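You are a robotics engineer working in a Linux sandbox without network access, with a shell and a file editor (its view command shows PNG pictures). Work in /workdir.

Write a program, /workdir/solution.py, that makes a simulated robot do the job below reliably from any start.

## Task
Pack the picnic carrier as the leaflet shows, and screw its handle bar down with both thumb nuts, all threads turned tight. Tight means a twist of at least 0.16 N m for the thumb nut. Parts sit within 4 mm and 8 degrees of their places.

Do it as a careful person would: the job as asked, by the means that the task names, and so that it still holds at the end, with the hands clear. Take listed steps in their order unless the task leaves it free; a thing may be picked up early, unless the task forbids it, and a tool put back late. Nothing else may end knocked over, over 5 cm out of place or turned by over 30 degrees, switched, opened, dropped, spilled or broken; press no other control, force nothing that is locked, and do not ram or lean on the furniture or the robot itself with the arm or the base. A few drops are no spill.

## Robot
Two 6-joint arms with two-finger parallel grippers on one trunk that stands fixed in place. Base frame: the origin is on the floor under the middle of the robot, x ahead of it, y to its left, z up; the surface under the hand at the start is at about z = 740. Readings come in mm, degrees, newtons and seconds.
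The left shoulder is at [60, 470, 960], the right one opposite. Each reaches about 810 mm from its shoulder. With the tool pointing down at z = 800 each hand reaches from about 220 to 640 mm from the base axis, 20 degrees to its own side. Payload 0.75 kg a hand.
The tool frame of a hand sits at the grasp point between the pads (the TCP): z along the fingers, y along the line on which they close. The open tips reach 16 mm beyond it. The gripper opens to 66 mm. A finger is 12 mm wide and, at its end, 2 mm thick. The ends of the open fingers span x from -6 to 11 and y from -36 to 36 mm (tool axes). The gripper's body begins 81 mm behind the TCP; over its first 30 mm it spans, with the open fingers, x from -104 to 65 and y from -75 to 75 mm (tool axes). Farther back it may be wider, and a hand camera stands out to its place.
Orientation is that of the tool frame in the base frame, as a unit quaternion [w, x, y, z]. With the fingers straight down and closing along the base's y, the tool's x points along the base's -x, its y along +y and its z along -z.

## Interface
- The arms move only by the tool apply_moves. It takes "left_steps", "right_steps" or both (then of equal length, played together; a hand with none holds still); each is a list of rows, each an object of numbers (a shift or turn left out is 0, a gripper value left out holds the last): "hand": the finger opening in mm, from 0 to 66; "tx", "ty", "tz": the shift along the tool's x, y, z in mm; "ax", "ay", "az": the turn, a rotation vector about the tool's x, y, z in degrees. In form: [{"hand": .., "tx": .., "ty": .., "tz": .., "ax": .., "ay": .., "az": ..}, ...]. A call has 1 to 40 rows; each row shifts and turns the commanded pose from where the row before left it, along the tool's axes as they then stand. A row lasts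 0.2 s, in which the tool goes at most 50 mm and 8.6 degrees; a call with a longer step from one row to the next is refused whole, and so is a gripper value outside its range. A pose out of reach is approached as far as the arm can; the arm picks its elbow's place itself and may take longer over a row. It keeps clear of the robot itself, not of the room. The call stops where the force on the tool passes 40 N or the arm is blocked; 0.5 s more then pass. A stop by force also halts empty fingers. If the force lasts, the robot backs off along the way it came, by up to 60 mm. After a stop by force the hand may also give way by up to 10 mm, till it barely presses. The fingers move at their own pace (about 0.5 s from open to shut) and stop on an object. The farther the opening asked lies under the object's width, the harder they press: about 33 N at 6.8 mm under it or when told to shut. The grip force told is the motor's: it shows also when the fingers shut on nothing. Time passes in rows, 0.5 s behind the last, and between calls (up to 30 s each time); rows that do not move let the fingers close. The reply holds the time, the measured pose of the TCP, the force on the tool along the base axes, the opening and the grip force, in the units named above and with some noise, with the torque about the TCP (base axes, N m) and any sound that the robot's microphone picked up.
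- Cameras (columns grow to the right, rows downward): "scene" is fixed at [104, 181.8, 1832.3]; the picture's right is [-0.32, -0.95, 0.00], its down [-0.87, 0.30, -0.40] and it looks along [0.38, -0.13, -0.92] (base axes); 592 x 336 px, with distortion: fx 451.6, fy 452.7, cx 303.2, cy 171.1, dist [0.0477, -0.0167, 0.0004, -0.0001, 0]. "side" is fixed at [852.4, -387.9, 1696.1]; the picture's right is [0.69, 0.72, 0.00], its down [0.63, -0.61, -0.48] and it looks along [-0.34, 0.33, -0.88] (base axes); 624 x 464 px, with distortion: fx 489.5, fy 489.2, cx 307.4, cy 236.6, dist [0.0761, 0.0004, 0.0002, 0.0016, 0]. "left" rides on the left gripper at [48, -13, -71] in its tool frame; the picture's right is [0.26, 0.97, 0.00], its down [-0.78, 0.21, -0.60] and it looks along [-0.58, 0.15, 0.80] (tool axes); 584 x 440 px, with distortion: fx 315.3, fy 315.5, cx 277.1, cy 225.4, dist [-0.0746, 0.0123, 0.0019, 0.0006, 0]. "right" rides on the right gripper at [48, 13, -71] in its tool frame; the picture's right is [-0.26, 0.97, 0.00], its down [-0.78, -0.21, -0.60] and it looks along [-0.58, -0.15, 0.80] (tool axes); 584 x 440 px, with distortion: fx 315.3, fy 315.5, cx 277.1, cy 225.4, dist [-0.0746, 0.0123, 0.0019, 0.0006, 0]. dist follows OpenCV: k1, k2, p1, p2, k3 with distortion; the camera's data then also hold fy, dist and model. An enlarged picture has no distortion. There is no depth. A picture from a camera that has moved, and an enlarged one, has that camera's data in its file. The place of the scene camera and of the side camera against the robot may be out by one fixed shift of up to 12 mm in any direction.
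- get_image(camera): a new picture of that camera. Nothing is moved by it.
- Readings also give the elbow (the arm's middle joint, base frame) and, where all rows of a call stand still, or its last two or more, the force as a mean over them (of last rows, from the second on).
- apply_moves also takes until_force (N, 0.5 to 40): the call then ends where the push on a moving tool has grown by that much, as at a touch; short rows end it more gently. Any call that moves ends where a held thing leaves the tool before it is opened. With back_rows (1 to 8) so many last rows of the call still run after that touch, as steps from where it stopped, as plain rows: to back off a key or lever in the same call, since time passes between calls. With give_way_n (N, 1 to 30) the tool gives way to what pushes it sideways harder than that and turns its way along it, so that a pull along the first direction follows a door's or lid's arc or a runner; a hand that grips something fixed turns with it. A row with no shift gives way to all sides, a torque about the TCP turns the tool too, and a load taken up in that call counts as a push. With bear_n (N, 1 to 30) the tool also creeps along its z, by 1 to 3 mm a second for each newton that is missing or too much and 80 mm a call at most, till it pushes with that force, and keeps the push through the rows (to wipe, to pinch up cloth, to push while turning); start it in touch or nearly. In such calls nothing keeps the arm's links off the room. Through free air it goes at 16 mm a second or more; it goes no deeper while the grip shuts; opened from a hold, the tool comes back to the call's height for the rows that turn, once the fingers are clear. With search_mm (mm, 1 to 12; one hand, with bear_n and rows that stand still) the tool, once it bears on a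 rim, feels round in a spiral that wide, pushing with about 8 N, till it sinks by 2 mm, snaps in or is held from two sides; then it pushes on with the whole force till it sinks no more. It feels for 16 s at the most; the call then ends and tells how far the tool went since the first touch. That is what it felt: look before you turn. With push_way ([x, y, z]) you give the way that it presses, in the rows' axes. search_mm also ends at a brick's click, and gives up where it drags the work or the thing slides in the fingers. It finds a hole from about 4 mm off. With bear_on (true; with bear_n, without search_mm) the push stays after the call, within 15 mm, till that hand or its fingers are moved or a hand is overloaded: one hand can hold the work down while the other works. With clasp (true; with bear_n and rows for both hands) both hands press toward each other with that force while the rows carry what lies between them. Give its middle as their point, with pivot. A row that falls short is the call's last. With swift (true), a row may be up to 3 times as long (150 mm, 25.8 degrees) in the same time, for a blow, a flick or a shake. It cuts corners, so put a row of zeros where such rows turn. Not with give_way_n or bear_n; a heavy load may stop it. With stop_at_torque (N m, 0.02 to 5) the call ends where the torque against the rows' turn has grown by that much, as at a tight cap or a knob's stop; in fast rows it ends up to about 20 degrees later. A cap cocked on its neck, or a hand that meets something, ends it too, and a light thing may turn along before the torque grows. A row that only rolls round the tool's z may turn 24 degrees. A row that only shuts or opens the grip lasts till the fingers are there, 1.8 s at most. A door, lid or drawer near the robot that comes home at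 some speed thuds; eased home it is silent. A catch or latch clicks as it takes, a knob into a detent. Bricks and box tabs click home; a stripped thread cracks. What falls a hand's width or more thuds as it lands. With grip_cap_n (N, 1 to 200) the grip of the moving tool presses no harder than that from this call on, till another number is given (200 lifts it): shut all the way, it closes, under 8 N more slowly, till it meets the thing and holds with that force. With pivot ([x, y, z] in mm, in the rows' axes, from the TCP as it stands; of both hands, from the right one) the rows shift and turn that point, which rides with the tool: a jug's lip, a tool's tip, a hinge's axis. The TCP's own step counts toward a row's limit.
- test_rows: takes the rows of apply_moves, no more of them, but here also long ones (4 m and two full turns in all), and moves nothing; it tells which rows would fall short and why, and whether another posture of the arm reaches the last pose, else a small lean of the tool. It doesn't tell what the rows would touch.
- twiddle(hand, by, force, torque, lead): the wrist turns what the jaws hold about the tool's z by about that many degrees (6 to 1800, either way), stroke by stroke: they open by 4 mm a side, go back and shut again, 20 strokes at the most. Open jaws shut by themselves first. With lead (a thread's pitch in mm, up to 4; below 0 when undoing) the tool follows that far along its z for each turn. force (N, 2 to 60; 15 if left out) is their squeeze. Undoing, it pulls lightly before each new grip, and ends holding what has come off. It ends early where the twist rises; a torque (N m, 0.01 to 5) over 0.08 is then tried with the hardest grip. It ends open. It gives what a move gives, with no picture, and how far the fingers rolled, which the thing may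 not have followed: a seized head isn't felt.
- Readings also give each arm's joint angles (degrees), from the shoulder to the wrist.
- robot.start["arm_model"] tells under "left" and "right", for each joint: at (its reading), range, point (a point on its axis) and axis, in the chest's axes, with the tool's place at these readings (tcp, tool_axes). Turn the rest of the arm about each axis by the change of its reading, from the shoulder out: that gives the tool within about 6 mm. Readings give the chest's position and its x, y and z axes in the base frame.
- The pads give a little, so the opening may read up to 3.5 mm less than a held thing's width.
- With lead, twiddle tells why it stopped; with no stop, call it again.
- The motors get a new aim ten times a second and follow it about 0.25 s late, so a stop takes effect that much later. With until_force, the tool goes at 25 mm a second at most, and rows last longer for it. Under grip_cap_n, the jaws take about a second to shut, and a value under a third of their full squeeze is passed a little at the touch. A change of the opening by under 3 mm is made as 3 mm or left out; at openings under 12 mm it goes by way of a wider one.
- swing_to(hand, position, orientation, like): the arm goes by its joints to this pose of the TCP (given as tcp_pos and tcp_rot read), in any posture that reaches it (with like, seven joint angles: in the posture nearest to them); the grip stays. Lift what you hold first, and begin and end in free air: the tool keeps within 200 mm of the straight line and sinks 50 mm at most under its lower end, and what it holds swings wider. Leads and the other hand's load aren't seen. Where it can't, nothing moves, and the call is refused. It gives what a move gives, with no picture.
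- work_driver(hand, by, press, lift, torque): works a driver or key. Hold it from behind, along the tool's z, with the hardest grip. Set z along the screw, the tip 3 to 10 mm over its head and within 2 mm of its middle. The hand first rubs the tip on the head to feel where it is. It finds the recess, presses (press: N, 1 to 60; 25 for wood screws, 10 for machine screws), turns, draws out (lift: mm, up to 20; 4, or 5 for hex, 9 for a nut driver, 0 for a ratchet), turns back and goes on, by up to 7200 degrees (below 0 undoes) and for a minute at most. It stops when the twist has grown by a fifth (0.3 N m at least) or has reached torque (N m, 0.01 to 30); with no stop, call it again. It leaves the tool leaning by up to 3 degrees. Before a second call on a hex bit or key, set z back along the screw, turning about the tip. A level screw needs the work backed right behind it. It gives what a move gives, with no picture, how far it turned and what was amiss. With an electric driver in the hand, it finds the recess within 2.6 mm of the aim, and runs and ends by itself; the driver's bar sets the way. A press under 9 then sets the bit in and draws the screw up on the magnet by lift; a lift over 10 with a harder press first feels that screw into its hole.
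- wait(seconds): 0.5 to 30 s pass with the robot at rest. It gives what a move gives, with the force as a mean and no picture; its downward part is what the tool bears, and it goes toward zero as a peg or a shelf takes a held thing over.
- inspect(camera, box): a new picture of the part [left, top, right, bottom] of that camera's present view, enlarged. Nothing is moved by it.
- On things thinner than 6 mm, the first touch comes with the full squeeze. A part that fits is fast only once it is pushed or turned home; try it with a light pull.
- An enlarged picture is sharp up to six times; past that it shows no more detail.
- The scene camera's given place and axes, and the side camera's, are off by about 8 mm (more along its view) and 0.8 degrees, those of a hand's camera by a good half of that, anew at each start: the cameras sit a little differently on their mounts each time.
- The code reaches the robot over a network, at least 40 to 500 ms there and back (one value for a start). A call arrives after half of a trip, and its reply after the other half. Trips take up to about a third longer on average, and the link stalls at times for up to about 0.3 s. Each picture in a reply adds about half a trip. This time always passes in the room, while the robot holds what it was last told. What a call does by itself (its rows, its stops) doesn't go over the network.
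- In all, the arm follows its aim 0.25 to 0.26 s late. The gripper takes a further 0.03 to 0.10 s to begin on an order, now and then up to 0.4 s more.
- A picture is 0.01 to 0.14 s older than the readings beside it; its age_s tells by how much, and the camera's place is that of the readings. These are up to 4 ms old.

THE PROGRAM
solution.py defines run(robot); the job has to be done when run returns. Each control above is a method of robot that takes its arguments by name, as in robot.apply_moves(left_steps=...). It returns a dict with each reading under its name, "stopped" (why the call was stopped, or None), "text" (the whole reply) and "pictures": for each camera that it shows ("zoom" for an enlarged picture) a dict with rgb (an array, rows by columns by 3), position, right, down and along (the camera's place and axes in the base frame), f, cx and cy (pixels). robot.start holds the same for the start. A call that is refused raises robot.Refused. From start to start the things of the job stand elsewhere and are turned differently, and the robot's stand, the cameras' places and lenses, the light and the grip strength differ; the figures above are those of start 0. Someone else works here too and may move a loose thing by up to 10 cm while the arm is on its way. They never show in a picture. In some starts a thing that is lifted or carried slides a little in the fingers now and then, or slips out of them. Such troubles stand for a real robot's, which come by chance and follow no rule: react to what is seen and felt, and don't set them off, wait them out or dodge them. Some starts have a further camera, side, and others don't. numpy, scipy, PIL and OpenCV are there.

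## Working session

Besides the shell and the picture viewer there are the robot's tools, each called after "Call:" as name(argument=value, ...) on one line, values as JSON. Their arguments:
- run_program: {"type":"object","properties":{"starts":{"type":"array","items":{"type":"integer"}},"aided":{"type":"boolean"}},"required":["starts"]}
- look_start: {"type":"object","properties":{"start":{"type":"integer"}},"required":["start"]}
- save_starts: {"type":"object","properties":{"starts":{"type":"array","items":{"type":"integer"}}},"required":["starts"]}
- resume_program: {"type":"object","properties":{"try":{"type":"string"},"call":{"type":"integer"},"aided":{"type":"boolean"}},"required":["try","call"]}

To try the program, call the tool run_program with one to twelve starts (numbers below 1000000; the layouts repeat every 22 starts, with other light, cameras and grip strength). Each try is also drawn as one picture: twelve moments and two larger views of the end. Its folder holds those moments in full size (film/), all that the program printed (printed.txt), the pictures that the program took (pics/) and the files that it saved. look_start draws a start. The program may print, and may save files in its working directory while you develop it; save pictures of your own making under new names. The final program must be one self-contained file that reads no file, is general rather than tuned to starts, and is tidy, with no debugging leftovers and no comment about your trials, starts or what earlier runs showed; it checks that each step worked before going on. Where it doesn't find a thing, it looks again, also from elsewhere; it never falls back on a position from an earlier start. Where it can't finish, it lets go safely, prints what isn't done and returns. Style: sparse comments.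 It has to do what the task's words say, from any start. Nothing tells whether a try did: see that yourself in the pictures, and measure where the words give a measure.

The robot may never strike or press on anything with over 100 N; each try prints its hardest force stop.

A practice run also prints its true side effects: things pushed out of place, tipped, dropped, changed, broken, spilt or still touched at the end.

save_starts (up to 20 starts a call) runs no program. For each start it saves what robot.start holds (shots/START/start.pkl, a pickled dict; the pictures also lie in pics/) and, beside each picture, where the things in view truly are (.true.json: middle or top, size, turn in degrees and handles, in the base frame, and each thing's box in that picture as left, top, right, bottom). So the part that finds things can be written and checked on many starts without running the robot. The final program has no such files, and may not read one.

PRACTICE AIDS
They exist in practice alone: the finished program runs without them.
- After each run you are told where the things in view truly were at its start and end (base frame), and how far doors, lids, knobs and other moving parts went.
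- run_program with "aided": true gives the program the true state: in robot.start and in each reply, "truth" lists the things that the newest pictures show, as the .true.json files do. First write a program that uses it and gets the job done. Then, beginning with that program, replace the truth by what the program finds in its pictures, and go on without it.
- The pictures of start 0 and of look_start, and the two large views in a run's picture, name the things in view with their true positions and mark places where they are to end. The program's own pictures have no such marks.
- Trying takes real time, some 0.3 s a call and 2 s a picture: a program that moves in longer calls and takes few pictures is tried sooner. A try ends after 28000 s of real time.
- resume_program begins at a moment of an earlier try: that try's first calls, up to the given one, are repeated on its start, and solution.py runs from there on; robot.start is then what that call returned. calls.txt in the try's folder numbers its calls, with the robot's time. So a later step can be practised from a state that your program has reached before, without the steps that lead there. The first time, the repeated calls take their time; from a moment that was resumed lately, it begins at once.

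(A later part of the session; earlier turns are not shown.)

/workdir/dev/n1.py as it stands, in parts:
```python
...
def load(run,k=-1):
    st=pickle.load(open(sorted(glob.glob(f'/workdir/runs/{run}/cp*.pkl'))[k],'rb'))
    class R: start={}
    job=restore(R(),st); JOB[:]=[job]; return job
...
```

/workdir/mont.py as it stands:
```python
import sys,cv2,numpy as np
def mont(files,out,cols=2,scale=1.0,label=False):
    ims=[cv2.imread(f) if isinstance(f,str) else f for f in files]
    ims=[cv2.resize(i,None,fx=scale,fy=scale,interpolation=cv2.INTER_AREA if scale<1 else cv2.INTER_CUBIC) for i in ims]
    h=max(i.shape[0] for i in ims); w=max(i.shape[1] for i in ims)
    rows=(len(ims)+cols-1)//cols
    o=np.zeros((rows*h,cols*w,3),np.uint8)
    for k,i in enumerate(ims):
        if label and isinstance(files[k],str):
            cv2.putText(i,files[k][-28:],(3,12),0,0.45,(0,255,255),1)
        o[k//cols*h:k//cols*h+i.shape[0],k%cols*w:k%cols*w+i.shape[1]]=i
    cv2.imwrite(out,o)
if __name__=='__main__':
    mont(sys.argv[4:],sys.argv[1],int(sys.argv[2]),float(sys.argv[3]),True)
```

Call:
run_program(starts=[38,39,40,41,44,45,46,47,48,49,50,51], aided=true)

```text
start 38: the program ran to its end; ended at 1159 s after 684 calls; force stops 0; side effects: none; picture: runs/041_start38/film.png
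truly, at the start (base frame, mm): carrier frame middle [453.0, -17.0, 836.0], turned -89.0 degrees; green tier middle [647.0, 424.0, 763.0], turned -166.0 degrees; white tier middle [452.0, 439.0, 763.0], turned -8.0 degrees; pink tier middle [571.0, 234.0, 763.0], turned -172.0 degrees; cross divider middle [370.0, -318.0, 755.0], turned -84.0 degrees; tier lid middle [278.0, 206.0, 754.0], turned -96.0 degrees; sake flask middle [568.0, 104.0, 798.0], turned 161.0 degrees; sake cup middle [303.0, -200.0, 754.0], turned 85.0 degrees; sake flask middle [341.0, -123.0, 798.0], turned -13.0 degrees; sake cup middle [549.0, -296.0, 754.0], turned -138.0 degrees; spice shaker middle [500.0, -227.0, 780.0], turned 8.0 degrees; handle bar middle [506.0, -487.0, 765.0], turned 110.0 degrees; thumb nut middle [571.0, -78.0, 748.0], turned -151.0 degrees; thumb nut middle [302.0, -58.0, 748.0], turned 135.0 degrees
truly, at the end (base frame, mm): carrier frame middle [341.0, -7.0, 836.0], turned -77.0 degrees; green tier middle [330.0, 38.0, 778.0], turned -77.0 degrees; white tier middle [330.0, 38.0, 820.0], turned 12.0 degrees; pink tier middle [331.0, 37.0, 862.0], turned -168.0 degrees; cross divider middle [331.0, 39.0, 778.0], turned 103.0 degrees; tier lid middle [332.0, 37.0, 895.0], turned -167.0 degrees; sake flask middle [382.0, -45.0, 812.0], turned 129.0 degrees; sake cup middle [319.0, -61.0, 864.0], turned 83.0 degrees; sake flask middle [319.0, -60.0, 812.0], turned -64.0 degrees; sake cup middle [383.0, -46.0, 864.0], turned -77.0 degrees; spice shaker middle [361.0, -95.0, 794.0], turned -84.0 degrees; handle bar middle [341.0, -8.0, 938.0], turned -77.0 degrees; thumb nut middle [315.0, 109.0, 931.0], turned -92.0 degrees; thumb nut middle [367.0, -123.0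, 931.0], turned 110.0 degrees
FINISHED real 994
RSS 527 calls 685 time 1158.6
END []

start 39: the program ran to its end; ended at 1324 s after 778 calls; force stops 0; side effects: none; picture: runs/041_start39/film.png
truly, at the start (base frame, mm): carrier frame middle [469.0, 36.0, 836.0], turned -93.0 degrees; green tier middle [579.0, 516.0, 763.0], turned -155.0 degrees; white tier middle [397.0, 502.0, 763.0], turned -68.0 degrees; pink tier middle [563.0, 282.0, 763.0], turned 27.0 degrees; cross divider middle [316.0, 105.0, 755.0], turned 158.0 degrees; tier lid middle [378.0, 254.0, 754.0], turned 92.0 degrees; sake flask middle [680.0, -254.0, 798.0], turned 91.0 degrees; sake cup middle [296.0, -350.0, 754.0], turned 27.0 degrees; sake flask middle [522.0, -212.0, 798.0], turned -168.0 degrees; sake cup middle [329.0, -272.0, 754.0], turned -37.0 degrees; spice shaker middle [595.0, -189.0, 780.0], turned -90.0 degrees; handle bar middle [607.0, -458.0, 765.0], turned -163.0 degrees; thumb nut middle [386.0, -163.0, 748.0], turned 121.0 degrees; thumb nut middle [330.0, -113.0, 748.0], turned -27.0 degrees
truly, at the end (base frame, mm): carrier frame middle [361.0, 2.0, 836.0], turned -90.0 degrees; green tier middle [361.0, 48.0, 778.0], turned -90.0 degrees; white tier middle [361.0, 48.0, 820.0], turned -180.0 degrees; pink tier middle [361.0, 48.0, 862.0], turned 0.0 degrees; cross divider middle [360.0, 50.0, 778.0], turned 91.0 degrees; tier lid middle [360.0, 48.0, 895.0], turned 90.0 degrees; sake flask middle [394.0, -45.0, 812.0], turned -73.0 degrees; sake cup middle [394.0, -45.0, 864.0], turned 102.0 degrees; sake flask middle [329.0, -45.0, 812.0], turned 162.0 degrees; sake cup middle [328.0, -46.0, 864.0], turned -66.0 degrees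; spice shaker middle [361.0, -89.0, 794.0], turned 165.0 degrees; handle bar middle [362.0, 2.0, 938.0], turned -90.0 degrees; thumb nut middle [361.0, -117.0, 931.0], turned 35.0 degrees; thumb nut middle [360.0, 121.0, 931.0], turned -58.0 degrees
FINISHED real 1016
RSS 524 calls 779 time 1324.4
END []

start 40: the program ran to its end; ended at 1392 s after 750 calls; force stops 0; side effects: none; picture: runs/041_start40/film.png
truly, at the start (base frame, mm): carrier frame middle [440.0, 19.0, 836.0], turned 0.0 degrees; green tier middle [710.0, 406.0, 763.0], turned -113.0 degrees; white tier middle [493.0, 476.0, 763.0], turned 91.0 degrees; pink tier middle [579.0, 210.0, 763.0], turned 115.0 degrees; cross divider middle [320.0, -211.0, 755.0], turned 107.0 degrees; tier lid middle [351.0, 276.0, 754.0], turned -60.0 degrees; sake flask middle [643.0, 81.0, 798.0], turned -142.0 degrees; sake cup middle [495.0, -104.0, 754.0], turned -64.0 degrees; sake flask middle [487.0, -200.0, 798.0], turned -160.0 degrees; sake cup middle [628.0, -90.0, 754.0], turned -44.0 degrees; spice shaker middle [631.0, -279.0, 780.0], turned -107.0 degrees; handle bar middle [461.0, -372.0, 765.0], turned -14.0 degrees; thumb nut middle [280.0, -84.0, 748.0], turned 77.0 degrees; thumb nut middle [413.0, -100.0, 748.0], turned 81.0 degrees
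truly, at the end (base frame, mm): carrier frame middle [334.0, -11.0, 836.0], turned 95.0 degrees; green tier middle [339.0, -59.0, 778.0], turned -175.0 degrees; white tier middle [339.0, -58.0, 820.0], turned -174.0 degrees; pink tier middle [339.0, -58.0, 862.0], turned 6.0 degrees; cross divider middle [339.0, -59.0, 778.0], turned -85.0 degrees; tier lid middle [340.0, -58.0, 895.0], turned 6.0 degrees; sake flask middle [363.0, 38.0, 812.0], turned -17.0 degrees; sake cup middle [361.0, 37.0, 864.0], turned -17.0 degrees; sake flask middle [296.0, 32.0, 812.0], turned -33.0 degrees; sake cup middle [296.0, 32.0, 864.0], turned -173.0 degrees; spice shaker middle [325.0, 79.0, 794.0], turned -41.0 degrees; handle bar middle [333.0, -13.0, 938.0], turned 95.0 degrees; thumb nut middle [345.0, -130.0, 931.0], turned -177.0 degrees; thumb nut middle [323.0, 107.0, 931.0], turned 62.0 degrees
FINISHED real 1095
RSS 565 calls 751 time 1392.0
END []

start 41: the program ran to its end; ended at 1255 s after 690 calls; force stops 0; side effects: none; picture: runs/041_start41/film.png
truly, at the start (base frame, mm): carrier frame middle [490.0, -32.0, 836.0], turned -87.0 degrees; green tier middle [689.0, 368.0, 763.0], turned -21.0 degrees; white tier middle [440.0, 441.0, 763.0], turned 16.0 degrees; pink tier middle [490.0, 209.0, 763.0], turned -90.0 degrees; cross divider middle [386.0, -302.0, 755.0], turned -107.0 degrees; tier lid middle [304.0, 121.0, 754.0], turned -173.0 degrees; sake flask middle [338.0, -106.0, 798.0], turned 105.0 degrees; sake cup middle [300.0, -3.0, 754.0], turned 155.0 degrees; sake flask middle [631.0, -332.0, 798.0], turned 88.0 degrees; sake cup middle [533.0, -232.0, 754.0], turned 127.0 degrees; spice shaker middle [378.0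, -469.0, 780.0], turned -166.0 degrees; handle bar middle [593.0, -496.0, 765.0], turned -4.0 degrees; thumb nut middle [648.0, -128.0, 748.0], turned 12.0 degrees; thumb nut middle [655.0, -426.0, 748.0], turned -134.0 degrees
truly, at the end (base frame, mm): carrier frame middle [379.0, -109.0, 836.0], turned -16.0 degrees; green tier middle [335.0, -97.0, 778.0], turned -106.0 degrees; white tier middle [335.0, -96.0, 820.0], turned 165.0 degrees; pink tier middle [335.0, -96.0, 862.0], turned 165.0 degrees; cross divider middle [334.0, -97.0, 778.0], turned 164.0 degrees; tier lid middle [335.0, -96.0, 895.0], turned 165.0 degrees; sake flask middle [434.0, -90.0, 812.0], turned -47.0 degrees; sake cup middle [434.0, -92.0, 864.0], turned -153.0 degrees; sake flask middle [416.0, -153.0, 812.0], turned 30.0 degrees; sake cup middle [416.0, -155.0, 864.0], turned 14.0 degrees; spice shaker middle [467.0, -134.0, 794.0], turned 147.0 degrees; handle bar middle [380.0, -110.0, 938.0], turned -16.0 degrees; thumb nut middle [265.0, -77.0, 931.0], turned 71.0 degrees; thumb nut middle [494.0, -141.0, 931.0], turned 50.0 degrees
FINISHED real 1023
RSS 520 calls 691 time 1254.6
END []

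start 44: the program ran to its end; ended at 1283 s after 746 calls; force stops 0; side effects: none; picture: runs/041_start44/film.png
truly, at the start (base frame, mm): carrier frame middle [502.0, 53.0, 836.0], turned -94.0 degrees; green tier middle [604.0, 469.0, 763.0], turned -87.0 degrees; white tier middle [441.0, 424.0, 763.0], turned 6.0 degrees; pink tier middle [591.0, 286.0, 763.0], turned 99.0 degrees; cross divider middle [347.0, -39.0, 755.0], turned -85.0 degrees; tier lid middle [442.0, 265.0, 754.0], turned -86.0 degrees; sake flask middle [632.0, -129.0, 798.0], turned -117.0 degrees; sake cup middle [663.0, -335.0, 754.0], turned 130.0 degrees; sake flask middle [658.0, -40.0, 798.0], turned 7.0 degrees; sake cup middle [360.0, -164.0, 754.0], turned 135.0 degrees; spice shaker middle [493.0, -141.0, 780.0], turned 19.0 degrees; handle bar middle [443.0, -394.0, 765.0], turned 28.0 degrees; thumb nut middle [288.0, -178.0, 748.0], turned -65.0 degrees; thumb nut middle [508.0, -239.0, 748.0], turned 47.0 degrees
truly, at the end (base frame, mm): carrier frame middle [353.0, 4.0, 836.0], turned -90.0 degrees; green tier middle [352.0, 51.0, 778.0], turned 0.0 degrees; white tier middle [352.0, 51.0, 820.0], turned 91.0 degrees; pink tier middle [351.0, 51.0, 862.0], turned 91.0 degrees; cross divider middle [352.0, 51.0, 778.0], turned 91.0 degrees; tier lid middle [351.0, 51.0, 895.0], turned -89.0 degrees; sake flask middle [320.0, -43.0, 812.0], turned -1.0 degrees; sake cup middle [319.0, -44.0, 864.0], turned -172.0 degrees; sake flask middle [386.0, -43.0, 812.0], turned -99.0 degrees; sake cup middle [384.0, -43.0, 864.0], turned 16.0 degrees; spice shaker middle [354.0, -88.0, 794.0], turned -86.0 degrees; handle bar middle [352.0,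 3.0, 938.0], turned 90.0 degrees; thumb nut middle [353.0, 123.0, 931.0], turned -112.0 degrees; thumb nut middle [354.0, -115.0, 931.0], turned -172.0 degrees
FINISHED real 1104
RSS 521 calls 747 time 1283.0
END []

start 45: the program ran to its end; ended at 1635 s after 835 calls; force stops 0; side effects: none; picture: runs/041_start45/film.png
truly, at the start (base frame, mm): carrier frame middle [431.0, 146.0, 836.0], turned 66.0 degrees; green tier middle [594.0, 617.0, 763.0], turned 42.0 degrees; white tier middle [335.0, 600.0, 763.0], turned -166.0 degrees; pink tier middle [600.0, 419.0, 763.0], turned -171.0 degrees; cross divider middle [330.0, -94.0, 755.0], turned 73.0 degrees; tier lid middle [431.0, 409.0, 754.0], turned -129.0 degrees; sake flask middle [624.0, 309.0, 798.0], turned 82.0 degrees; sake cup middle [595.0, 46.0, 754.0], turned -57.0 degrees; sake flask middle [503.0, -111.0, 798.0], turned 5.0 degrees; sake cup middle [607.0, 130.0, 754.0], turned -119.0 degrees; spice shaker middle [393.0, -350.0, 780.0], turned 159.0 degrees; handle bar middle [550.0, -233.0, 765.0], turned -4.0 degrees; thumb nut middle [517.0, -373.0, 748.0], turned -61.0 degrees; thumb nut middle [364.0, -216.0, 748.0], turned -22.0 degrees
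truly, at the end (base frame, mm): carrier frame middle [340.0, 3.0, 836.0], turned 89.0 degrees; green tier middle [339.0, -44.0, 778.0], turned -91.0 degrees; white tier middle [338.0, -44.0, 820.0], turned -91.0 degrees; pink tier middle [337.0, -44.0, 862.0], turned 89.0 degrees; cross divider middle [338.0, -44.0, 778.0], turned 90.0 degrees; tier lid middle [337.0, -43.0, 895.0], turned -91.0 degrees; sake flask middle [374.0, 49.0, 812.0], turned -129.0 degrees; sake cup middle [373.0, 50.0, 864.0], turned 77.0 degrees; sake flask middle [308.0, 50.0, 812.0], turned 64.0 degrees; sake cup middle [308.0, 50.0, 864.0], turned -167.0 degrees; spice shaker middle [341.0, 94.0, 794.0], turned -58.0 degrees; handle bar middle [340.0, 2.0, 938.0], turned 89.0 degrees; thumb nut middle [342.0, 122.0, 931.0], turned 7.0 degrees; thumb nut middle [339.0, -116.0, 931.0], turned 134.0 degrees
FINISHED real 1160
RSS 520 calls 836 time 1635.3
END []

start 46: the program ran to its end; ended at 1386 s after 869 calls; force stops 0; side effects: none; picture: runs/041_start46/film.png
truly, at the start (base frame, mm): carrier frame middle [558.0, -47.0, 836.0], turned -75.0 degrees; green tier middle [567.0, 411.0, 763.0], turned -151.0 degrees; white tier middle [347.0, 415.0, 763.0], turned -121.0 degrees; pink tier middle [578.0, 245.0, 763.0], turned -117.0 degrees; cross divider middle [339.0, -55.0, 755.0], turned 126.0 degrees; tier lid middle [340.0, 123.0, 754.0], turned 149.0 degrees; sake flask middle [362.0, -381.0, 798.0], turned -117.0 degrees; sake cup middle [553.0, -357.0, 754.0], turned -96.0 degrees; sake flask middle [556.0, -270.0, 798.0], turned 98.0 degrees; sake cup middle [739.0, -293.0, 754.0], turned -169.0 degrees; spice shaker middle [291.0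, -349.0, 780.0], turned 46.0 degrees; handle bar middle [440.0, -533.0, 765.0], turned -152.0 degrees; thumb nut middle [359.0, -216.0, 748.0], turned 91.0 degrees; thumb nut middle [410.0, -166.0, 748.0], turned -168.0 degrees
truly, at the end (base frame, mm): carrier frame middle [391.0, -107.0, 836.0], turned -30.0 degrees; green tier middle [351.0, -83.0, 778.0], turned 60.0 degrees; white tier middle [352.0, -83.0, 820.0], turned 60.0 degrees; pink tier middle [364.0, -91.0, 864.0], turned -122.0 degrees; cross divider middle [351.0, -83.0, 778.0], turned 59.0 degrees; tier lid middle [489.0, 64.0, 754.0], turned 59.0 degrees; sake flask middle [362.0, -381.0, 798.0], turned -117.0 degrees; sake cup middle [553.0, -357.0, 754.0], turned -96.0 degrees; sake flask middle [556.0, -270.0, 798.0], turned 98.0 degrees; sake cup middle [455.0, -324.0, 754.0], turned -78.0 degrees; spice shaker middle [291.0, -349.0, 780.0], turned 46.0 degrees; handle bar middle [440.0, -533.0, 765.0], turned -152.0 degrees; thumb nut middle [575.0, -565.0, 748.0], turned -14.0 degrees; thumb nut middle [455.0, -414.0, 748.0], turned 117.0 degrees
Trouble('the lid has slid too far in the fingers')
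RSS 527 calls 870 time 1385.8
END ['lid', 'shaker', 'flask', 'flask', 'cup', 'cup', 'bar', 'nut', 'nut']

start 47: the program ran to its end; ended at 1402 s after 797 calls; force stops 0; side effects: none; picture: runs/041_start47/film.png
truly, at the start (base frame, mm): carrier frame middle [499.0, 38.0, 836.0], turned 146.0 degrees; green tier middle [624.0, 478.0, 763.0], turned -38.0 degrees; white tier middle [428.0, 435.0, 763.0], turned -133.0 degrees; pink tier middle [557.0, 278.0, 763.0], turned -95.0 degrees; cross divider middle [549.0, -266.0, 755.0], turned 99.0 degrees; tier lid middle [372.0, 271.0, 754.0], turned -172.0 degrees; sake flask middle [322.0, -172.0, 798.0], turned 1.0 degrees; sake cup middle [372.0, -297.0, 754.0], turned 139.0 degrees; sake flask middle [388.0, -205.0, 798.0], turned 78.0 degrees; sake cup middle [455.0, -372.0, 754.0], turned -2.0 degrees; spice shaker middle [604.0, -400.0, 780.0], turned 96.0 degrees; handle bar middle [700.0, -341.0, 765.0], turned 70.0 degrees; thumb nut middle [637.0, -131.0, 748.0], turned -117.0 degrees; thumb nut middle [518.0, -130.0, 748.0], turned 90.0 degrees
truly, at the end (base frame, mm): carrier frame middle [395.0, 18.0, 836.0], turned -105.0 degrees; green tier middle [408.0, 63.0, 778.0], turned -15.0 degrees; white tier middle [408.0, 63.0, 820.0], turned 165.0 degrees; pink tier middle [408.0, 62.0, 862.0], turned 165.0 degrees; cross divider middle [408.0, 62.0, 778.0], turned 165.0 degrees; tier lid middle [408.0, 61.0, 895.0], turned 165.0 degrees; sake flask middle [351.0, -19.0, 812.0], turned -44.0 degrees; sake cup middle [351.0, -19.0, 864.0], turned 65.0 degrees; sake flask middle [414.0, -36.0, 812.0], turned 18.0 degrees; sake cup middle [415.0, -37.0, 864.0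], turned -32.0 degrees; spice shaker middle [371.0, -70.0, 794.0], turned -5.0 degrees; handle bar middle [395.0, 17.0, 938.0], turned 75.0 degrees; thumb nut middle [426.0, 133.0, 931.0], turned -11.0 degrees; thumb nut middle [364.0, -97.0, 931.0], turned -64.0 degrees
FINISHED real 1088
RSS 699 calls 798 time 1402.1
END []

start 48: the program ran to its end; ended at 1173 s after 686 calls; force stops 0; side effects: none; picture: runs/041_start48/film.png
truly, at the start (base frame, mm): carrier frame middle [394.0, -10.0, 836.0], turned 178.0 degrees; green tier middle [578.0, 336.0, 763.0], turned 119.0 degrees; white tier middle [361.0, 351.0, 763.0], turned 35.0 degrees; pink tier middle [531.0, 172.0, 763.0], turned 93.0 degrees; cross divider middle [314.0, -342.0, 755.0], turned 9.0 degrees; tier lid middle [331.0, 170.0, 754.0], turned 143.0 degrees; sake flask middle [561.0, -200.0, 798.0], turned -141.0 degrees; sake cup middle [588.0, -22.0, 754.0], turned 172.0 degrees; sake flask middle [325.0, -183.0, 798.0], turned 71.0 degrees; sake cup middle [440.0, -249.0, 754.0], turned -87.0 degrees; spice shaker middle [407.0, -350.0, 780.0], turned 17.0 degrees; handle bar middle [496.0, -519.0, 765.0], turned -52.0 degrees; thumb nut middle [419.0, -157.0, 748.0], turned -6.0 degrees; thumb nut middle [242.0, -136.0, 748.0], turned -60.0 degrees
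truly, at the end (base frame, mm): carrier frame middle [368.0, -69.0, 836.0], turned -54.0 degrees; green tier middle [341.0, -31.0, 778.0], turned 126.0 degrees; white tier middle [341.0, -31.0, 820.0], turned -54.0 degrees; pink tier middle [340.0, -31.0, 862.0], turned 126.0 degrees; cross divider middle [341.0, -32.0, 778.0], turned -54.0 degrees; tier lid middle [340.0, -31.0, 895.0], turned -144.0 degrees; sake flask middle [423.0, -87.0, 812.0], turned 27.0 degrees; sake cup middle [371.0, -125.0, 864.0], turned 75.0 degrees; sake flask middle [370.0, -126.0, 812.0], turned -119.0 degrees; sake cup middle [423.0, -87.0, 864.0], turned -25.0 degrees; spice shaker middle [422.0, -142.0, 794.0], turned -71.0 degrees; handle bar middle [368.0, -69.0, 938.0], turned 126.0 degrees; thumb nut middle [298.0, 27.0, 931.0], turned -31.0 degrees; thumb nut middle [439.0, -165.0, 931.0], turned 113.0 degrees
FINISHED real 951
RSS 525 calls 687 time 1173.3
END []

start 49: the program ran to its end; ended at 1325 s after 653 calls; force stops 0; side effects: none; picture: runs/041_start49/film.png
truly, at the start (base frame, mm): carrier frame middle [463.0, 0.0, 836.0], turned 104.0 degrees; green tier middle [680.0, 508.0, 763.0], turned -36.0 degrees; white tier middle [358.0, 448.0, 763.0], turned 28.0 degrees; pink tier middle [664.0, 265.0, 763.0], turned -120.0 degrees; cross divider middle [308.0, -252.0, 755.0], turned -3.0 degrees; tier lid middle [351.0, 265.0, 754.0], turned 148.0 degrees; sake flask middle [480.0, -191.0, 798.0], turned -116.0 degrees; sake cup middle [637.0, -122.0, 754.0], turned -180.0 degrees; sake flask middle [529.0, -286.0, 798.0], turned 6.0 degrees; sake cup middle [291.0, -39.0, 754.0], turned 113.0 degrees; spice shaker middle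 [397.0, -193.0, 780.0], turned 43.0 degrees; handle bar middle [550.0, -394.0, 765.0], turned 7.0 degrees; thumb nut middle [421.0, -319.0, 748.0], turned 103.0 degrees; thumb nut middle [593.0, -188.0, 748.0], turned 105.0 degrees
truly, at the end (base frame, mm): carrier frame middle [359.0, 2.0, 836.0], turned -75.0 degrees; green tier middle [348.0, 47.0, 778.0], turned 15.0 degrees; white tier middle [349.0, 46.0, 820.0], turned 15.0 degrees; pink tier middle [350.0, 45.0, 862.0], turned -75.0 degrees; cross divider middle [348.0, 47.0, 778.0], turned -165.0 degrees; tier lid middle [350.0, 45.0, 895.0], turned 105.0 degrees; sake flask middle [339.0, -53.0, 812.0], turned -131.0 degrees; sake cup middle [403.0, -36.0, 864.0], turned 74.0 degrees; sake flask middle [402.0, -36.0, 812.0], turned -175.0 degrees; sake cup middle [339.0, -52.0, 864.0], turned 71.0 degrees; spice shaker middle [383.0, -86.0, 794.0], turned -58.0 degrees; handle bar middle [360.0, 2.0, 938.0], turned 105.0 degrees; thumb nut middle [389.0, -113.0, 931.0], turned 121.0 degrees; thumb nut middle [329.0, 117.0, 931.0], turned 155.0 degrees
FINISHED real 995
RSS 521 calls 654 time 1324.5
END []

start 50: the program ran to its end; ended at 1603 s after 786 calls; force stops 0; side effects: none; picture: runs/041_start50/film.png
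truly, at the start (base frame, mm): carrier frame middle [478.0, 117.0, 836.0], turned -5.0 degrees; green tier middle [528.0, 480.0, 763.0], turned -43.0 degrees; white tier middle [354.0, 501.0, 763.0], turned 160.0 degrees; pink tier middle [518.0, 304.0, 763.0], turned 172.0 degrees; cross divider middle [321.0, -155.0, 755.0], turned 12.0 degrees; tier lid middle [325.0, 284.0, 754.0], turned -178.0 degrees; sake flask middle [323.0, -273.0, 798.0], turned 48.0 degrees; sake cup middle [419.0, -13.0, 754.0], turned -155.0 degrees; sake flask middle [554.0, -142.0, 798.0], turned 115.0 degrees; sake cup middle [674.0, -248.0, 754.0], turned 140.0 degrees; spice shaker middle [429.0, -129.0, 780.0], turned -116.0 degrees; handle bar middle [413.0, -363.0, 765.0], turned 178.0 degrees; thumb nut middle [500.0, -14.0, 748.0], turned 145.0 degrees; thumb nut middle [603.0, -51.0, 748.0], turned 161.0 degrees; leaflet middle [827.0, 107.0, 873.0], turned -77.0 degrees
truly, at the end (base frame, mm): carrier frame middle [360.0, 2.0, 836.0], turned -75.0 degrees; green tier middle [348.0, 47.0, 778.0], turned 15.0 degrees; white tier middle [347.0, 47.0, 820.0], turned 106.0 degrees; pink tier middle [347.0, 47.0, 862.0], turned 105.0 degrees; cross divider middle [348.0, 48.0, 778.0], turned 105.0 degrees; tier lid middle [347.0, 47.0, 895.0], turned -165.0 degrees; sake flask middle [341.0, -52.0, 812.0], turned 18.0 degrees; sake cup middle [340.0, -51.0, 864.0], turned -165.0 degrees; sake flask middle [405.0, -34.0, 812.0], turned -67.0 degrees; sake cup middle [404.0, -34.0, 864.0], turned -110.0 degrees; spice shaker middle [385.0, -85.0, 794.0], turned 139.0 degrees; handle bar middle [359.0, 2.0, 938.0], turned -75.0 degrees; thumb nut middle [392.0, -112.0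, 931.0], turned 155.0 degrees; thumb nut middle [329.0, 117.0, 931.0], turned 101.0 degrees
FINISHED real 1136
RSS 521 calls 787 time 1602.6
END []

start 51: the program ran to its end; ended at 1201 s after 616 calls; force stops 0; side effects: none; picture: runs/041_start51/film.png
truly, at the start (base frame, mm): carrier frame middle [516.0, 6.0, 836.0], turned -25.0 degrees; green tier middle [638.0, 462.0, 763.0], turned -98.0 degrees; white tier middle [463.0, 460.0, 763.0], turned -122.0 degrees; pink tier middle [630.0, 238.0, 763.0], turned -61.0 degrees; cross divider middle [412.0, -224.0, 755.0], turned -87.0 degrees; tier lid middle [393.0, 217.0, 754.0], turned -151.0 degrees; sake flask middle [322.0, -213.0, 798.0], turned 2.0 degrees; sake cup middle [563.0, -153.0, 754.0], turned 97.0 degrees; sake flask middle [631.0, -284.0, 798.0], turned 50.0 degrees; sake cup middle [479.0, -333.0, 754.0], turned -173.0 degrees; spice shaker middle [678.0, -142.0, 780.0], turned -116.0 degrees; handle bar middle [579.0, -480.0, 765.0], turned 150.0 degrees; thumb nut middle [508.0, -263.0, 748.0], turned -126.0 degrees; thumb nut middle [334.0, -66.0, 748.0], turned -108.0 degrees
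truly, at the end (base frame, mm): carrier frame middle [353.0, 19.0, 836.0], turned -91.0 degrees; green tier middle [354.0, 66.0, 778.0], turned -1.0 degrees; white tier middle [354.0, 65.0, 820.0], turned -91.0 degrees; pink tier middle [355.0, 65.0, 862.0], turned -1.0 degrees; cross divider middle [355.0, 66.0, 778.0], turned 179.0 degrees; tier lid middle [356.0, 65.0, 895.0], turned 179.0 degrees; sake flask middle [384.0, -29.0, 812.0], turned 76.0 degrees; sake cup middle [320.0, -26.0, 864.0], turned 156.0 degrees; sake flask middle [319.0, -27.0, 812.0], turned -11.0 degrees; sake cup middle [386.0, -29.0, 864.0], turned -55.0 degrees; spice shaker middle [352.0, -72.0, 794.0], turned -117.0 degrees; handle bar middle [354.0, 18.0, 938.0], turned -91.0 degrees; thumb nut middle [351.0, -100.0, 931.0], turned -9.0 degrees; thumb nut middle [355.0, 138.0, 931.0], turned 37.0 degrees
FINISHED real 944
RSS 558 calls 617 time 1200.5
END []
```

```bash
cd /workdir; grep -H "AGAIN\|STOP.*force\|BUG" runs/041*/trace.txt | sed 's/runs.041_//;s/.trace.txt//' | cut -c1-110; awk '/===== .* pink/{f=1} f' runs/041_start46/trace.txt | cut -c1-140 | head -60
```

```text
start38:296 AGAIN the shaker has slid too far in the fingers
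start39:70 AGAIN the divider is no longer under the hand
start39:73 AGAIN the divider stands elsewhere
start39:483 AGAIN the cup does not go in
start40:283 AGAIN the lid has slid too far in the fingers
start44:123 AGAIN the frame slipped from the hand
start45:287 AGAIN the shaker has slid too far in the fingers
start45:298 AGAIN the shaker is not as it was
start45:349 AGAIN the shaker stands elsewhere
start45:387 AGAIN the fingers met something at the shaker
start45:390 AGAIN the shaker is not as it was
start45:525 AGAIN the cup is no longer under the hand
start45:528 AGAIN the cup stands elsewhere
start46:334 AGAIN the pink tier does not sit right
start46:417 AGAIN the lid has slid too far in the fingers
start46:459 AGAIN the lid has slid too far in the fingers
start46:504 AGAIN the lid has slid too far in the fingers
start46:544 AGAIN the lid has slid too far in the fingers
start46:587 AGAIN the lid has slid too far in the fingers
start46:628 AGAIN the lid has slid too far in the fingers
start46:666 AGAIN the lid has slid too far in the fingers
start46:699 AGAIN the lid has slid too far in the fingers
start46:741 AGAIN the lid has slid too far in the fingers
start46:776 AGAIN the lid has slid too far in the fingers
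start46:825 AGAIN the lid has slid too far in the fingers
start46:857 AGAIN the lid has slid too far in the fingers
start47:205 AGAIN the green tier does not sit right
start50:169 AGAIN the nut slipped from the hand
===== 253 pink tier real 501
253 fetch pink tier 2.55 0 [355.8  -79.97]
255 spot pink tier 0.54 0.72 [-1.05 -0.29  0.24 -0.02 -0.   -0.02] 0.85
258   near pink tier 0.54 0.74 0.66 451 [-0.09  0.03  0.34 -0.    0.11  0.01]
261 took pink tier left tilt 10.00 gap 4.20 [ 0.78 -0.5   0.48  0.17 -0.16  0.03] q [-27.  56.  64.  11.  60.  81.]
263   held 0.65 331 [ 1.    0.05 -0.11 -0.01 -0.29 -0.06] gap 4.20
263   carrier 0.64 217 [-0.11  0.21 -0.3   0.08  0.03  0.  ]
266   held 0.72 330 [ 1.03  0.05 -0.38  0.21 -0.25  0.03] gap 4.20
266   carrier 0.73 151 [ 1.78 -0.98  0.07  0.07 -0.02  0.17]
273   aligned [-0.59 -0.57  4.65 -0.19  0.16  0.19]
274   wiggled -1.80 [ 1.17 -1.96  3.45 -0.55 -0.48 -0.21]
275   held 0.70 330 [ 1.07  0.11 -0.38  0.18 -0.22  0.17] gap 4.20
275   carrier 0.62 220 [ 1.69 -0.97 -0.08 -0.14  0.1   0.04]
275   bottom [-0.29 -1.55  3.8  -0.13 -0.68 -0.45]
278   held 0.73 330 [ 0.98  0.01 -0.71  0.33 -0.18  0.09] gap 4.20
278   carrier 0.64 190 [-0.18 -0.04  0.04  0.13 -0.11 -0.17]
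281   aligned [-0.14  0.38  6.08  0.17  0.08 -0.05]
282   wiggled -1.80 [ 1.19 -1.62  4.24 -0.42 -0.36  0.02]
283   held 0.70 330 [ 0.99  0.03 -0.79  0.46 -0.15  0.08] gap 4.20
283   carrier 0.67 205 [ 0.72 -0.42 -0.06 -0.1   0.08  0.11]
283   bottom [ 1.02 -1.23  4.26 -0.02 -0.65 -0.1 ]
286   held 0.73 330 [ 0.97  0.02 -0.87  0.51 -0.13  0.06] gap 4.20
286   carrier 0.66 217 [ 0.14  0.03  0.02  0.09 -0.06 -0.02]
289   aligned [ 1.21 -0.3   6.43 -0.03  0.02  0.01]
290   wiggled -1.80 [ 2.56 -3.16  4.37 -0.61 -0.43 -0.03]
291   held 0.70 329 [ 0.96 -0.01 -1.    0.56  0.01 -0.01] gap 4.20
291   carrier 0.61 214 [ 0.92 -0.17 -0.01 -0.    0.01 -0.02]
291   bottom [ 3.14 -1.48  4.41 -0.37 -0.76  0.08]
294   held 0.70 329 [ 1.    0.03 -0.83  0.49 -0.02  0.04] gap 4.20
294   carrier 0.60 227 [-0.16 -0.01  0.02  0.03 -0.04 -0.04]
300   aligned [-1.75  0.42  6.39 -0.11 -0.04 -0.15]
301   wiggled -1.80 [-0.54  0.2   4.59 -0.45 -0.31  0.16]
302   held 0.73 330 [ 0.97  0.02 -0.86  0.49  0.03  0.07] gap 4.20
302   carrier 0.68 182 [-1.08  0.49 -0.01 -0.01 -0.   -0.02]
302   bottom [ 0.66  0.03  4.57 -0.27 -0.4   0.07]
305   held 0.73 330 [ 0.99  0.05 -0.78  0.47  0.01  0.08] gap 4.20
305   carrier 0.65 187 [-0.23  0.02 -0.   -0.01  0.01  0.01]
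308   aligned [ 0.91  1.94  7.29  0.23 -0.03 -0.03]
309   wiggled -1.80 [ 2.41 -1.13  4.37 -0.57 -0.31  0.12]
310   held 0.73 330 [ 0.97  0.01 -0.91  0.42  0.08  0.05] gap 4.20
310   carrier 0.68 177 [-0.05  0.04 -0.01  0.01 -0.    0.  ]
310   bottom [ 2.42  0.26  4.67 -0.49 -0.51  0.12]
313   held 0.72 330 [ 0.96  0.02 -0.92  0.45  0.11  0.06] gap 4.20
313   carrier 0.64 192 [ 0.07 -0.1   0.    0.01 -0.   -0.02]
316   aligned [-0.9  -1.1   6.54  0.18  0.   -0.21]
317   wiggled -1.80 [ 0.01 -3.31  4.41 -0.43 -0.44  0.08]
318   held 0.75 327 [ 0.92 -0.07 -0.83 -0.03  0.18 -0.04] gap 4.20
318   carrier 0.61 217 [ 1.82 -0.72  0.13 -0.06  0.06  0.25]
318   bottom [-0.36 -3.1   4.68 -0.65 -0.61 -0.3 ]
321   held 0.74 328 [ 0.96  0.02 -0.83  0.17  0.2   0.04] gap 4.20
321   carrier 0.67 175 [-1.71  0.52 -0.07  0.08 -0.1  -0.23]
325   aligned [ 0.39  0.1   7.38 -0.07 -0.04  0.08]
326   wiggled -1.80 [ 0.24 -1.03  4.24 -0.37 -0.32 -0.06]
327   held 0.71 327 [ 0.97  0.01 -0.89  0.3   0.33  0.05] gap 4.20
327   carrier 0.60 210 [ 1.21 -0.43 -0.   -0.09  0.1   0.1 ]
327   bottom [-0.26 -1.39  4.35 -0.01 -0.55 -0.19]
330   centred [ 0.62 -0.36  6.41 -0.13 -0.32  0.21]
334   carrier 0.47 328 [-0.88  0.34  0.15  0.11 -0.09 -0.08]
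334 RESULT pink tier 0.55 0.76 [ 1.65  0.53  2.51 -0.1  -2.09  0.26]
334 AGAIN the pink tier does not sit right
```

```bash
cd /workdir && awk '/334 AGAIN/{f=1} f' runs/041_start46/trace.txt | cut -c1-140 | head -42; cat > dev/tr.py <<'E'
import pickle,sys,glob
run,a,b=sys.argv[1],int(sys.argv[2]),int(sys.argv[3]); names=sys.argv[4:]
L=pickle.load(open(glob.glob(f'/workdir/runs/{run}*/log.pkl')[0],'rb')); last={}
for n in range(a,min(b,len(L))):
    out=[]
    for i,x in enumerate(L[n][2].get('truth') or []):
        if any(k in x['name'] for k in names):
            s=(tuple(int(v) for v in x['centre']),int(x['yaw']),x['tilt'])
            key=x['name']
            if s not in last.setdefault(key,[])[-2:]: out.append(f"{key.split()[-1] if 'tier' not in key else key} {s}"); last[key].append(s)
    if out: print(n,'; '.join(out))
E
python3 dev/tr.py 041_start46 225 420 frame pink white green
```

```text
334 AGAIN the pink tier does not sit right
335 put right pink tier 2.09 2.83 0 20.00
337 spot pink tier 0.49 0.72 [ 0.39 -0.12 -0.61 -0.25 -0.14 -0.05] 0.81
340   near pink tier 0.34 0.63 0.72 279 [ 0.42 -0.16 -0.15  0.03  0.06  0.03]
344 took pink tier left tilt 20.00 gap 4.20 [ 0.38  0.28  0.7  -0.04  0.03  0.28] q [-61.  54.  50.  12.  57. -40.]
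346   held 0.55 224 [ 0.83  0.02  0.65  0.02 -0.13  0.22] gap 4.20
348   down [ 0.46 -1.29 -0.45 -0.22 -0.35 -0.03]
353 spot pink tier 0.52 0.69 [ 2.46 -2.33 -0.11 -0.02  0.01  0.15] 0.86
353 fetch pink tier 8.18 0 [359.65 -82.53]
356 spot pink tier 0.54 0.74 [-0.46 -0.68 -0.29 -0.02  0.05  0.14] 0.86
360   near pink tier 0.41 0.64 0.79 421 [-0.25  0.29 -0.21 -0.    0.14  0.03]
364 took pink tier right tilt 30.00 gap 4.20 [-0.95  0.82 -0.52 -0.06 -0.09 -0.42] q [ 51.  74.  35.   4.  45. -16.]
366   held 0.49 230 [-0.91 -0.05 -0.3  -0.37 -0.    0.12] gap 4.20
366   carrier hidden 0.55 88 [ 0.27 -0.03 -0.17 -0.06  0.04  0.15]
369   held 0.46 230 [-0.94 -0.05 -0.25 -0.43 -0.02  0.16] gap 4.20
369   carrier 0.54 202 [-0.69  0.34 -0.   -0.05  0.02  0.21]
373   aligned [ 0.39  0.37  7.95  0.16 -0.04 -0.06]
374   wiggled -1.80 [-0.62  1.18  2.2   0.22  0.03  0.13]
375   held 0.27 237 [-0.94 -0.27 -0.4  -0.81  0.46 -0.1 ] gap 4.20
375   carrier 0.55 200 [ 0.16  0.27 -0.09 -0.03  0.02  0.04]
375   bottom [-1.27  0.61  2.31 -0.02 -0.3   0.58]
377   centred [ 0.16 -0.69  2.62 -0.23  0.07  0.08]
381   carrier 0.65 176 [-2.21  1.85  0.53  0.01 -0.04  0.29]
381 RESULT pink tier 0.36 0.60 [ 0.23 -0.82 -1.88 -0.59 -0.18  0.06]
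===== 381 lid real 632
381 fetch lid 3.83 0 [356.39 -79.81]
384   carrier 0.48 397 [ 1.9  -0.62  0.1   0.02  0.09 -0.66]
386 spot lid 0.42 0.83 [-0.21  0.24  0.26  0.02 -0.02 -0.03] 1.00
388   near lid 0.40 0.80 0.86 248 [-0.18 -0.06  0.82  0.11 -0.15 -0.01]
391 took lid left tilt 20.00 gap 22.20 [-0.01  0.45  0.25  0.06 -0.01 -0.  ] q [ -60.   47.   87.   26.   49. -110.]
393   held 0.66 228 [ 0.19  0.14 -0.64  0.1  -0.27 -0.  ] gap 22.20
393   carrier hidden 0.00 0 [0. 0. 0. 0. 0. 0.]
396   held 0.69 229 [ 0.36 -0.01 -0.83  0.13 -0.3   0.09] gap 22.20
396   carrier hidden 0.00 0 [0. 0. 0. 0. 0. 0.]
398   aligned [-0.55  0.17  7.04  0.17  0.08  0.16]
399   wiggled -2 [ 1.91 -0.48  2.48 -0.41 -0.55 -0.04]
400   held 0.66 229 [ 0.23  0.04 -0.83 -0.39 -1.84  0.39] gap 22.20
400   carrier hidden 0.00 0 [0. 0. 0. 0. 0. 0.]
400   bottom [ 2.36  0.35  2.6  -0.34 -2.37 -0.22]
403   held 0.69 229 [ 0.2   0.05 -0.92 -0.43 -2.18  0.5 ] gap 22.20
403   carrier hidden 0.00 0 [0. 0. 0. 0. 0. 0.]
408   aligned [-0.33  0.42  7.71  0.06  0.04  0.08]
225 frame ((390, -107, 836), -30, 0); green tier ((350, -83, 778), 60, 0); white tier ((347, 415, 763), -121, 0); pink tier ((578, 245, 763), -117, 0)
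231 white tier ((348, 414, 763), -121, 0)
233 white tier ((351, -86, 970), 60, 4)
235 white tier ((350, -85, 840), 59, 0)
236 white tier ((350, -82, 825), 60, 1)
237 white tier ((350, -81, 824), 60, 1)
238 white tier ((351, -84, 825), 60, 0)
239 white tier ((351, -84, 824), 60, 0)
240 white tier ((351, -84, 827), 60, 0)
241 white tier ((350, -86, 828), 60, 1)
242 white tier ((350, -84, 825), 60, 0)
243 green tier ((350, -84, 778), 60, 0); white tier ((350, -85, 820), 60, 0)
244 white tier ((351, -85, 820), 60, 0)
246 green tier ((350, -85, 778), 60, 0); white tier ((351, -86, 821), 60, 0)
247 green tier ((350, -85, 778), 60, 1)
248 green tier ((350, -85, 779), 60, 1)
249 green tier ((350, -85, 778), 60, 0)
250 green tier ((350, -84, 778), 60, 0)
262 pink tier ((349, -84, 963), 150, 3)
264 pink tier ((350, -84, 882), 150, 0)
265 pink tier ((350, -84, 872), 149, 0)
267 pink tier ((351, -86, 869), 150, 0)
268 pink tier ((352, -87, 869), 150, 0)
269 pink tier ((351, -85, 867), 150, 0)
270 pink tier ((352, -85, 865), 150, 0)
271 pink tier ((352, -85, 865), 149, 0)
272 pink tier ((353, -87, 871), 150, 0)
273 pink tier ((351, -86, 866), 150, 0)
274 pink tier ((353, -88, 865), 149, 1)
276 pink tier ((353, -88, 871), 149, 1)
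277 pink tier ((354, -87, 875), 150, 0)
279 pink tier ((352, -85, 866), 150, 1)
280 pink tier ((354, -88, 867), 150, 0)
281 pink tier ((353, -87, 867), 150, 0)
282 pink tier ((354, -88, 866), 150, 1)
284 pink tier ((355, -89, 870), 150, 1)
285 pink tier ((354, -88, 874), 150, 0)
287 pink tier ((356, -88, 869), 150, 0)
288 pink tier ((357, -88, 868), 150, 0)
289 pink tier ((356, -88, 868), 150, 0)
290 pink tier ((357, -90, 866), 150, 1)
292 pink tier ((357, -91, 872), 150, 1)
293 pink tier ((357, -90, 873), 150, 1)
295 pink tier ((354, -86, 866), 150, 0)
297 pink tier ((353, -87, 866), 150, 0)
298 pink tier ((353, -87, 867), 150, 0)
300 pink tier ((353, -87, 868), 150, 0)
301 pink tier ((354, -87, 866), 150, 1)
303 pink tier ((355, -87, 870), 150, 0)
304 pink tier ((355, -87, 874), 150, 0)
306 pink tier ((354, -86, 870), 150, 0)
307 pink tier ((354, -85, 867), 150, 0)
308 pink tier ((355, -85, 869), 150, 0)
309 pink tier ((356, -88, 866), 150, 1)
311 pink tier ((356, -87, 869), 150, 1)
312 pink tier ((355, -86, 871), 150, 0)
313 pink tier ((353, -87, 871), 150, 0)
314 pink tier ((354, -89, 869), 150, 0)
315 pink tier ((353, -88, 866), 149, 0)
316 pink tier ((353, -88, 868), 149, 0)
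317 pink tier ((354, -90, 866), 150, 1)
319 pink tier ((353, -91, 872), 149, 1)
320 pink tier ((355, -88, 872), 150, 0)
321 pink tier ((356, -88, 872), 150, 0)
322 pink tier ((355, -87, 866), 150, 0)
323 pink tier ((354, -88, 866), 150, 0)
324 pink tier ((353, -86, 866), 149, 0)
325 pink tier ((354, -87, 869), 150, 0)
326 pink tier ((354, -88, 866), 150, 1)
328 pink tier ((354, -88, 870), 150, 0)
330 pink tier ((355, -88, 868), 150, 0)
331 pink tier ((355, -87, 864), 150, 2)
343 pink tier ((355, -88, 864), 150, 2)
345 pink tier ((520, 39, 785), 150, 1)
347 pink tier ((519, 33, 770), 150, 0)
348 pink tier ((519, 32, 763), 150, 0)
349 pink tier ((521, 32, 763), 150, 0)
350 pink tier ((521, 31, 763), 150, 0)
364 pink tier ((521, 30, 763), 150, 0)
365 pink tier ((357, -87, 965), -120, 0)
367 pink tier ((354, -88, 881), -120, 0)
368 pink tier ((354, -88, 871), -120, 0)
370 pink tier ((353, -87, 867), -120, 0)
371 pink tier ((353, -86, 868), -120, 0)
372 pink tier ((353, -86, 870), -120, 0)
373 pink tier ((354, -86, 870), -120, 0)
374 pink tier ((353, -85, 865), -120, 2)
376 pink tier ((353, -86, 865), -120, 2)
377 pink tier ((354, -87, 865), -120, 2)
378 pink tier ((353, -87, 864), -120, 2)
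399 pink tier ((356, -86, 864), -120, 2)
401 pink tier ((356, -86, 864), -121, 2)
409 pink tier ((355, -86, 864), -121, 2)
416 pink tier ((356, -87, 864), -120, 2)
```

```bash
cd /workdir && awk '/===== .* white/{f=1} /===== .* pink/{f=0} f' runs/041_start46/trace.txt | cut -c1-120; ls runs/041_start46/o02[3-7]* runs/041_start46/o03[38]*; R=runs/041_start46; python3 mont.py /tmp/m.png 3 0.8 $R/o0253*result* $R/o0266*carrier* $R/o0291*carrier* $R/o0334*result* $R/o0381*result* $R/o0384*
```

```text
===== 222 white tier real 466
222 fetch white tier 3.20 0 [355.42 -79.31]
225 spot white tier 0.66 0.75 [-1.19 -0.63 -0.17 -0.01 -0.02 -0.01] 0.85
228   near white tier 0.69 0.81 0.68 508 [-0.17 -0.09  0.09 -0.16 -0.12 -0.04]
232 took white tier left tilt 10.00 gap 4.20 [-0.78  0.73  0.07 -0.07 -0.2  -0.19] q [-22.  30. 116.   1.  44.   5.]
234   held 0.70 378 [-0.97 -0.03 -0.23  0.36 -0.27 -0.05] gap 4.20
234   carrier 0.72 183 [ 0.17 -0.13 -0.09  0.06  0.17  0.1 ]
237   held 0.70 376 [-0.92 -0.04 -0.34  0.5  -0.26  0.06] gap 4.20
237   carrier hidden 0.86 38 [-0.05 -0.03  0.1   0.07 -0.04 -0.07]
242   aligned [-0.44  0.39  5.93  0.03  0.16  0.06]
243   wiggled -1.80 [ 0.02 -0.81  0.9  -0.24 -0.01 -0.11]
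245   held 0.71 378 [-0.97 -0.08 -0.27  0.45 -0.55  0.04] gap 4.20
245   carrier 0.77 144 [ 2.26 -1.46 -0.05  0.01  0.01  0.  ]
245   bottom [-1.87 -0.83  1.38 -0.3   0.11 -0.06]
249   centred [-1.63 -0.52  1.68 -0.09  0.07 -0.19]
253   carrier 0.73 282 [-2.52  1.26  0.42 -0.09 -0.05 -0.2 ]
253 RESULT white tier 0.41 0.70 [ 1.06 -0.93  0.56  0.11  0.2   0.26]
runs/041_start46/o0234_6held.jpg
runs/041_start46/o0234_7carrier.jpg
runs/041_start46/o0237_8held.jpg
runs/041_start46/o0245_0carrier.jpg
runs/041_start46/o0245_9held.jpg
runs/041_start46/o0253_1carrier.jpg
runs/041_start46/o0253_2result.jpg
runs/041_start46/o0255_3spot.jpg
runs/041_start46/o0258_4near.jpg
runs/041_start46/o0263_5held.jpg
runs/041_start46/o0263_6carrier.jpg
runs/041_start46/o0266_7held.jpg
runs/041_start46/o0266_8carrier.jpg
runs/041_start46/o0275_0carrier.jpg
runs/041_start46/o0275_9held.jpg
runs/041_start46/o0278_1held.jpg
runs/041_start46/o0278_2carrier.jpg
runs/041_start46/o0334_5carrier.jpg
runs/041_start46/o0334_6result.jpg
runs/041_start46/o0337_7spot.jpg
runs/041_start46/o0381_8carrier.jpg
runs/041_start46/o0381_9result.jpg
runs/041_start46/o0384_0carrier.jpg
runs/041_start46/o0386_1spot.jpg
runs/041_start46/o0388_2near.jpg
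```

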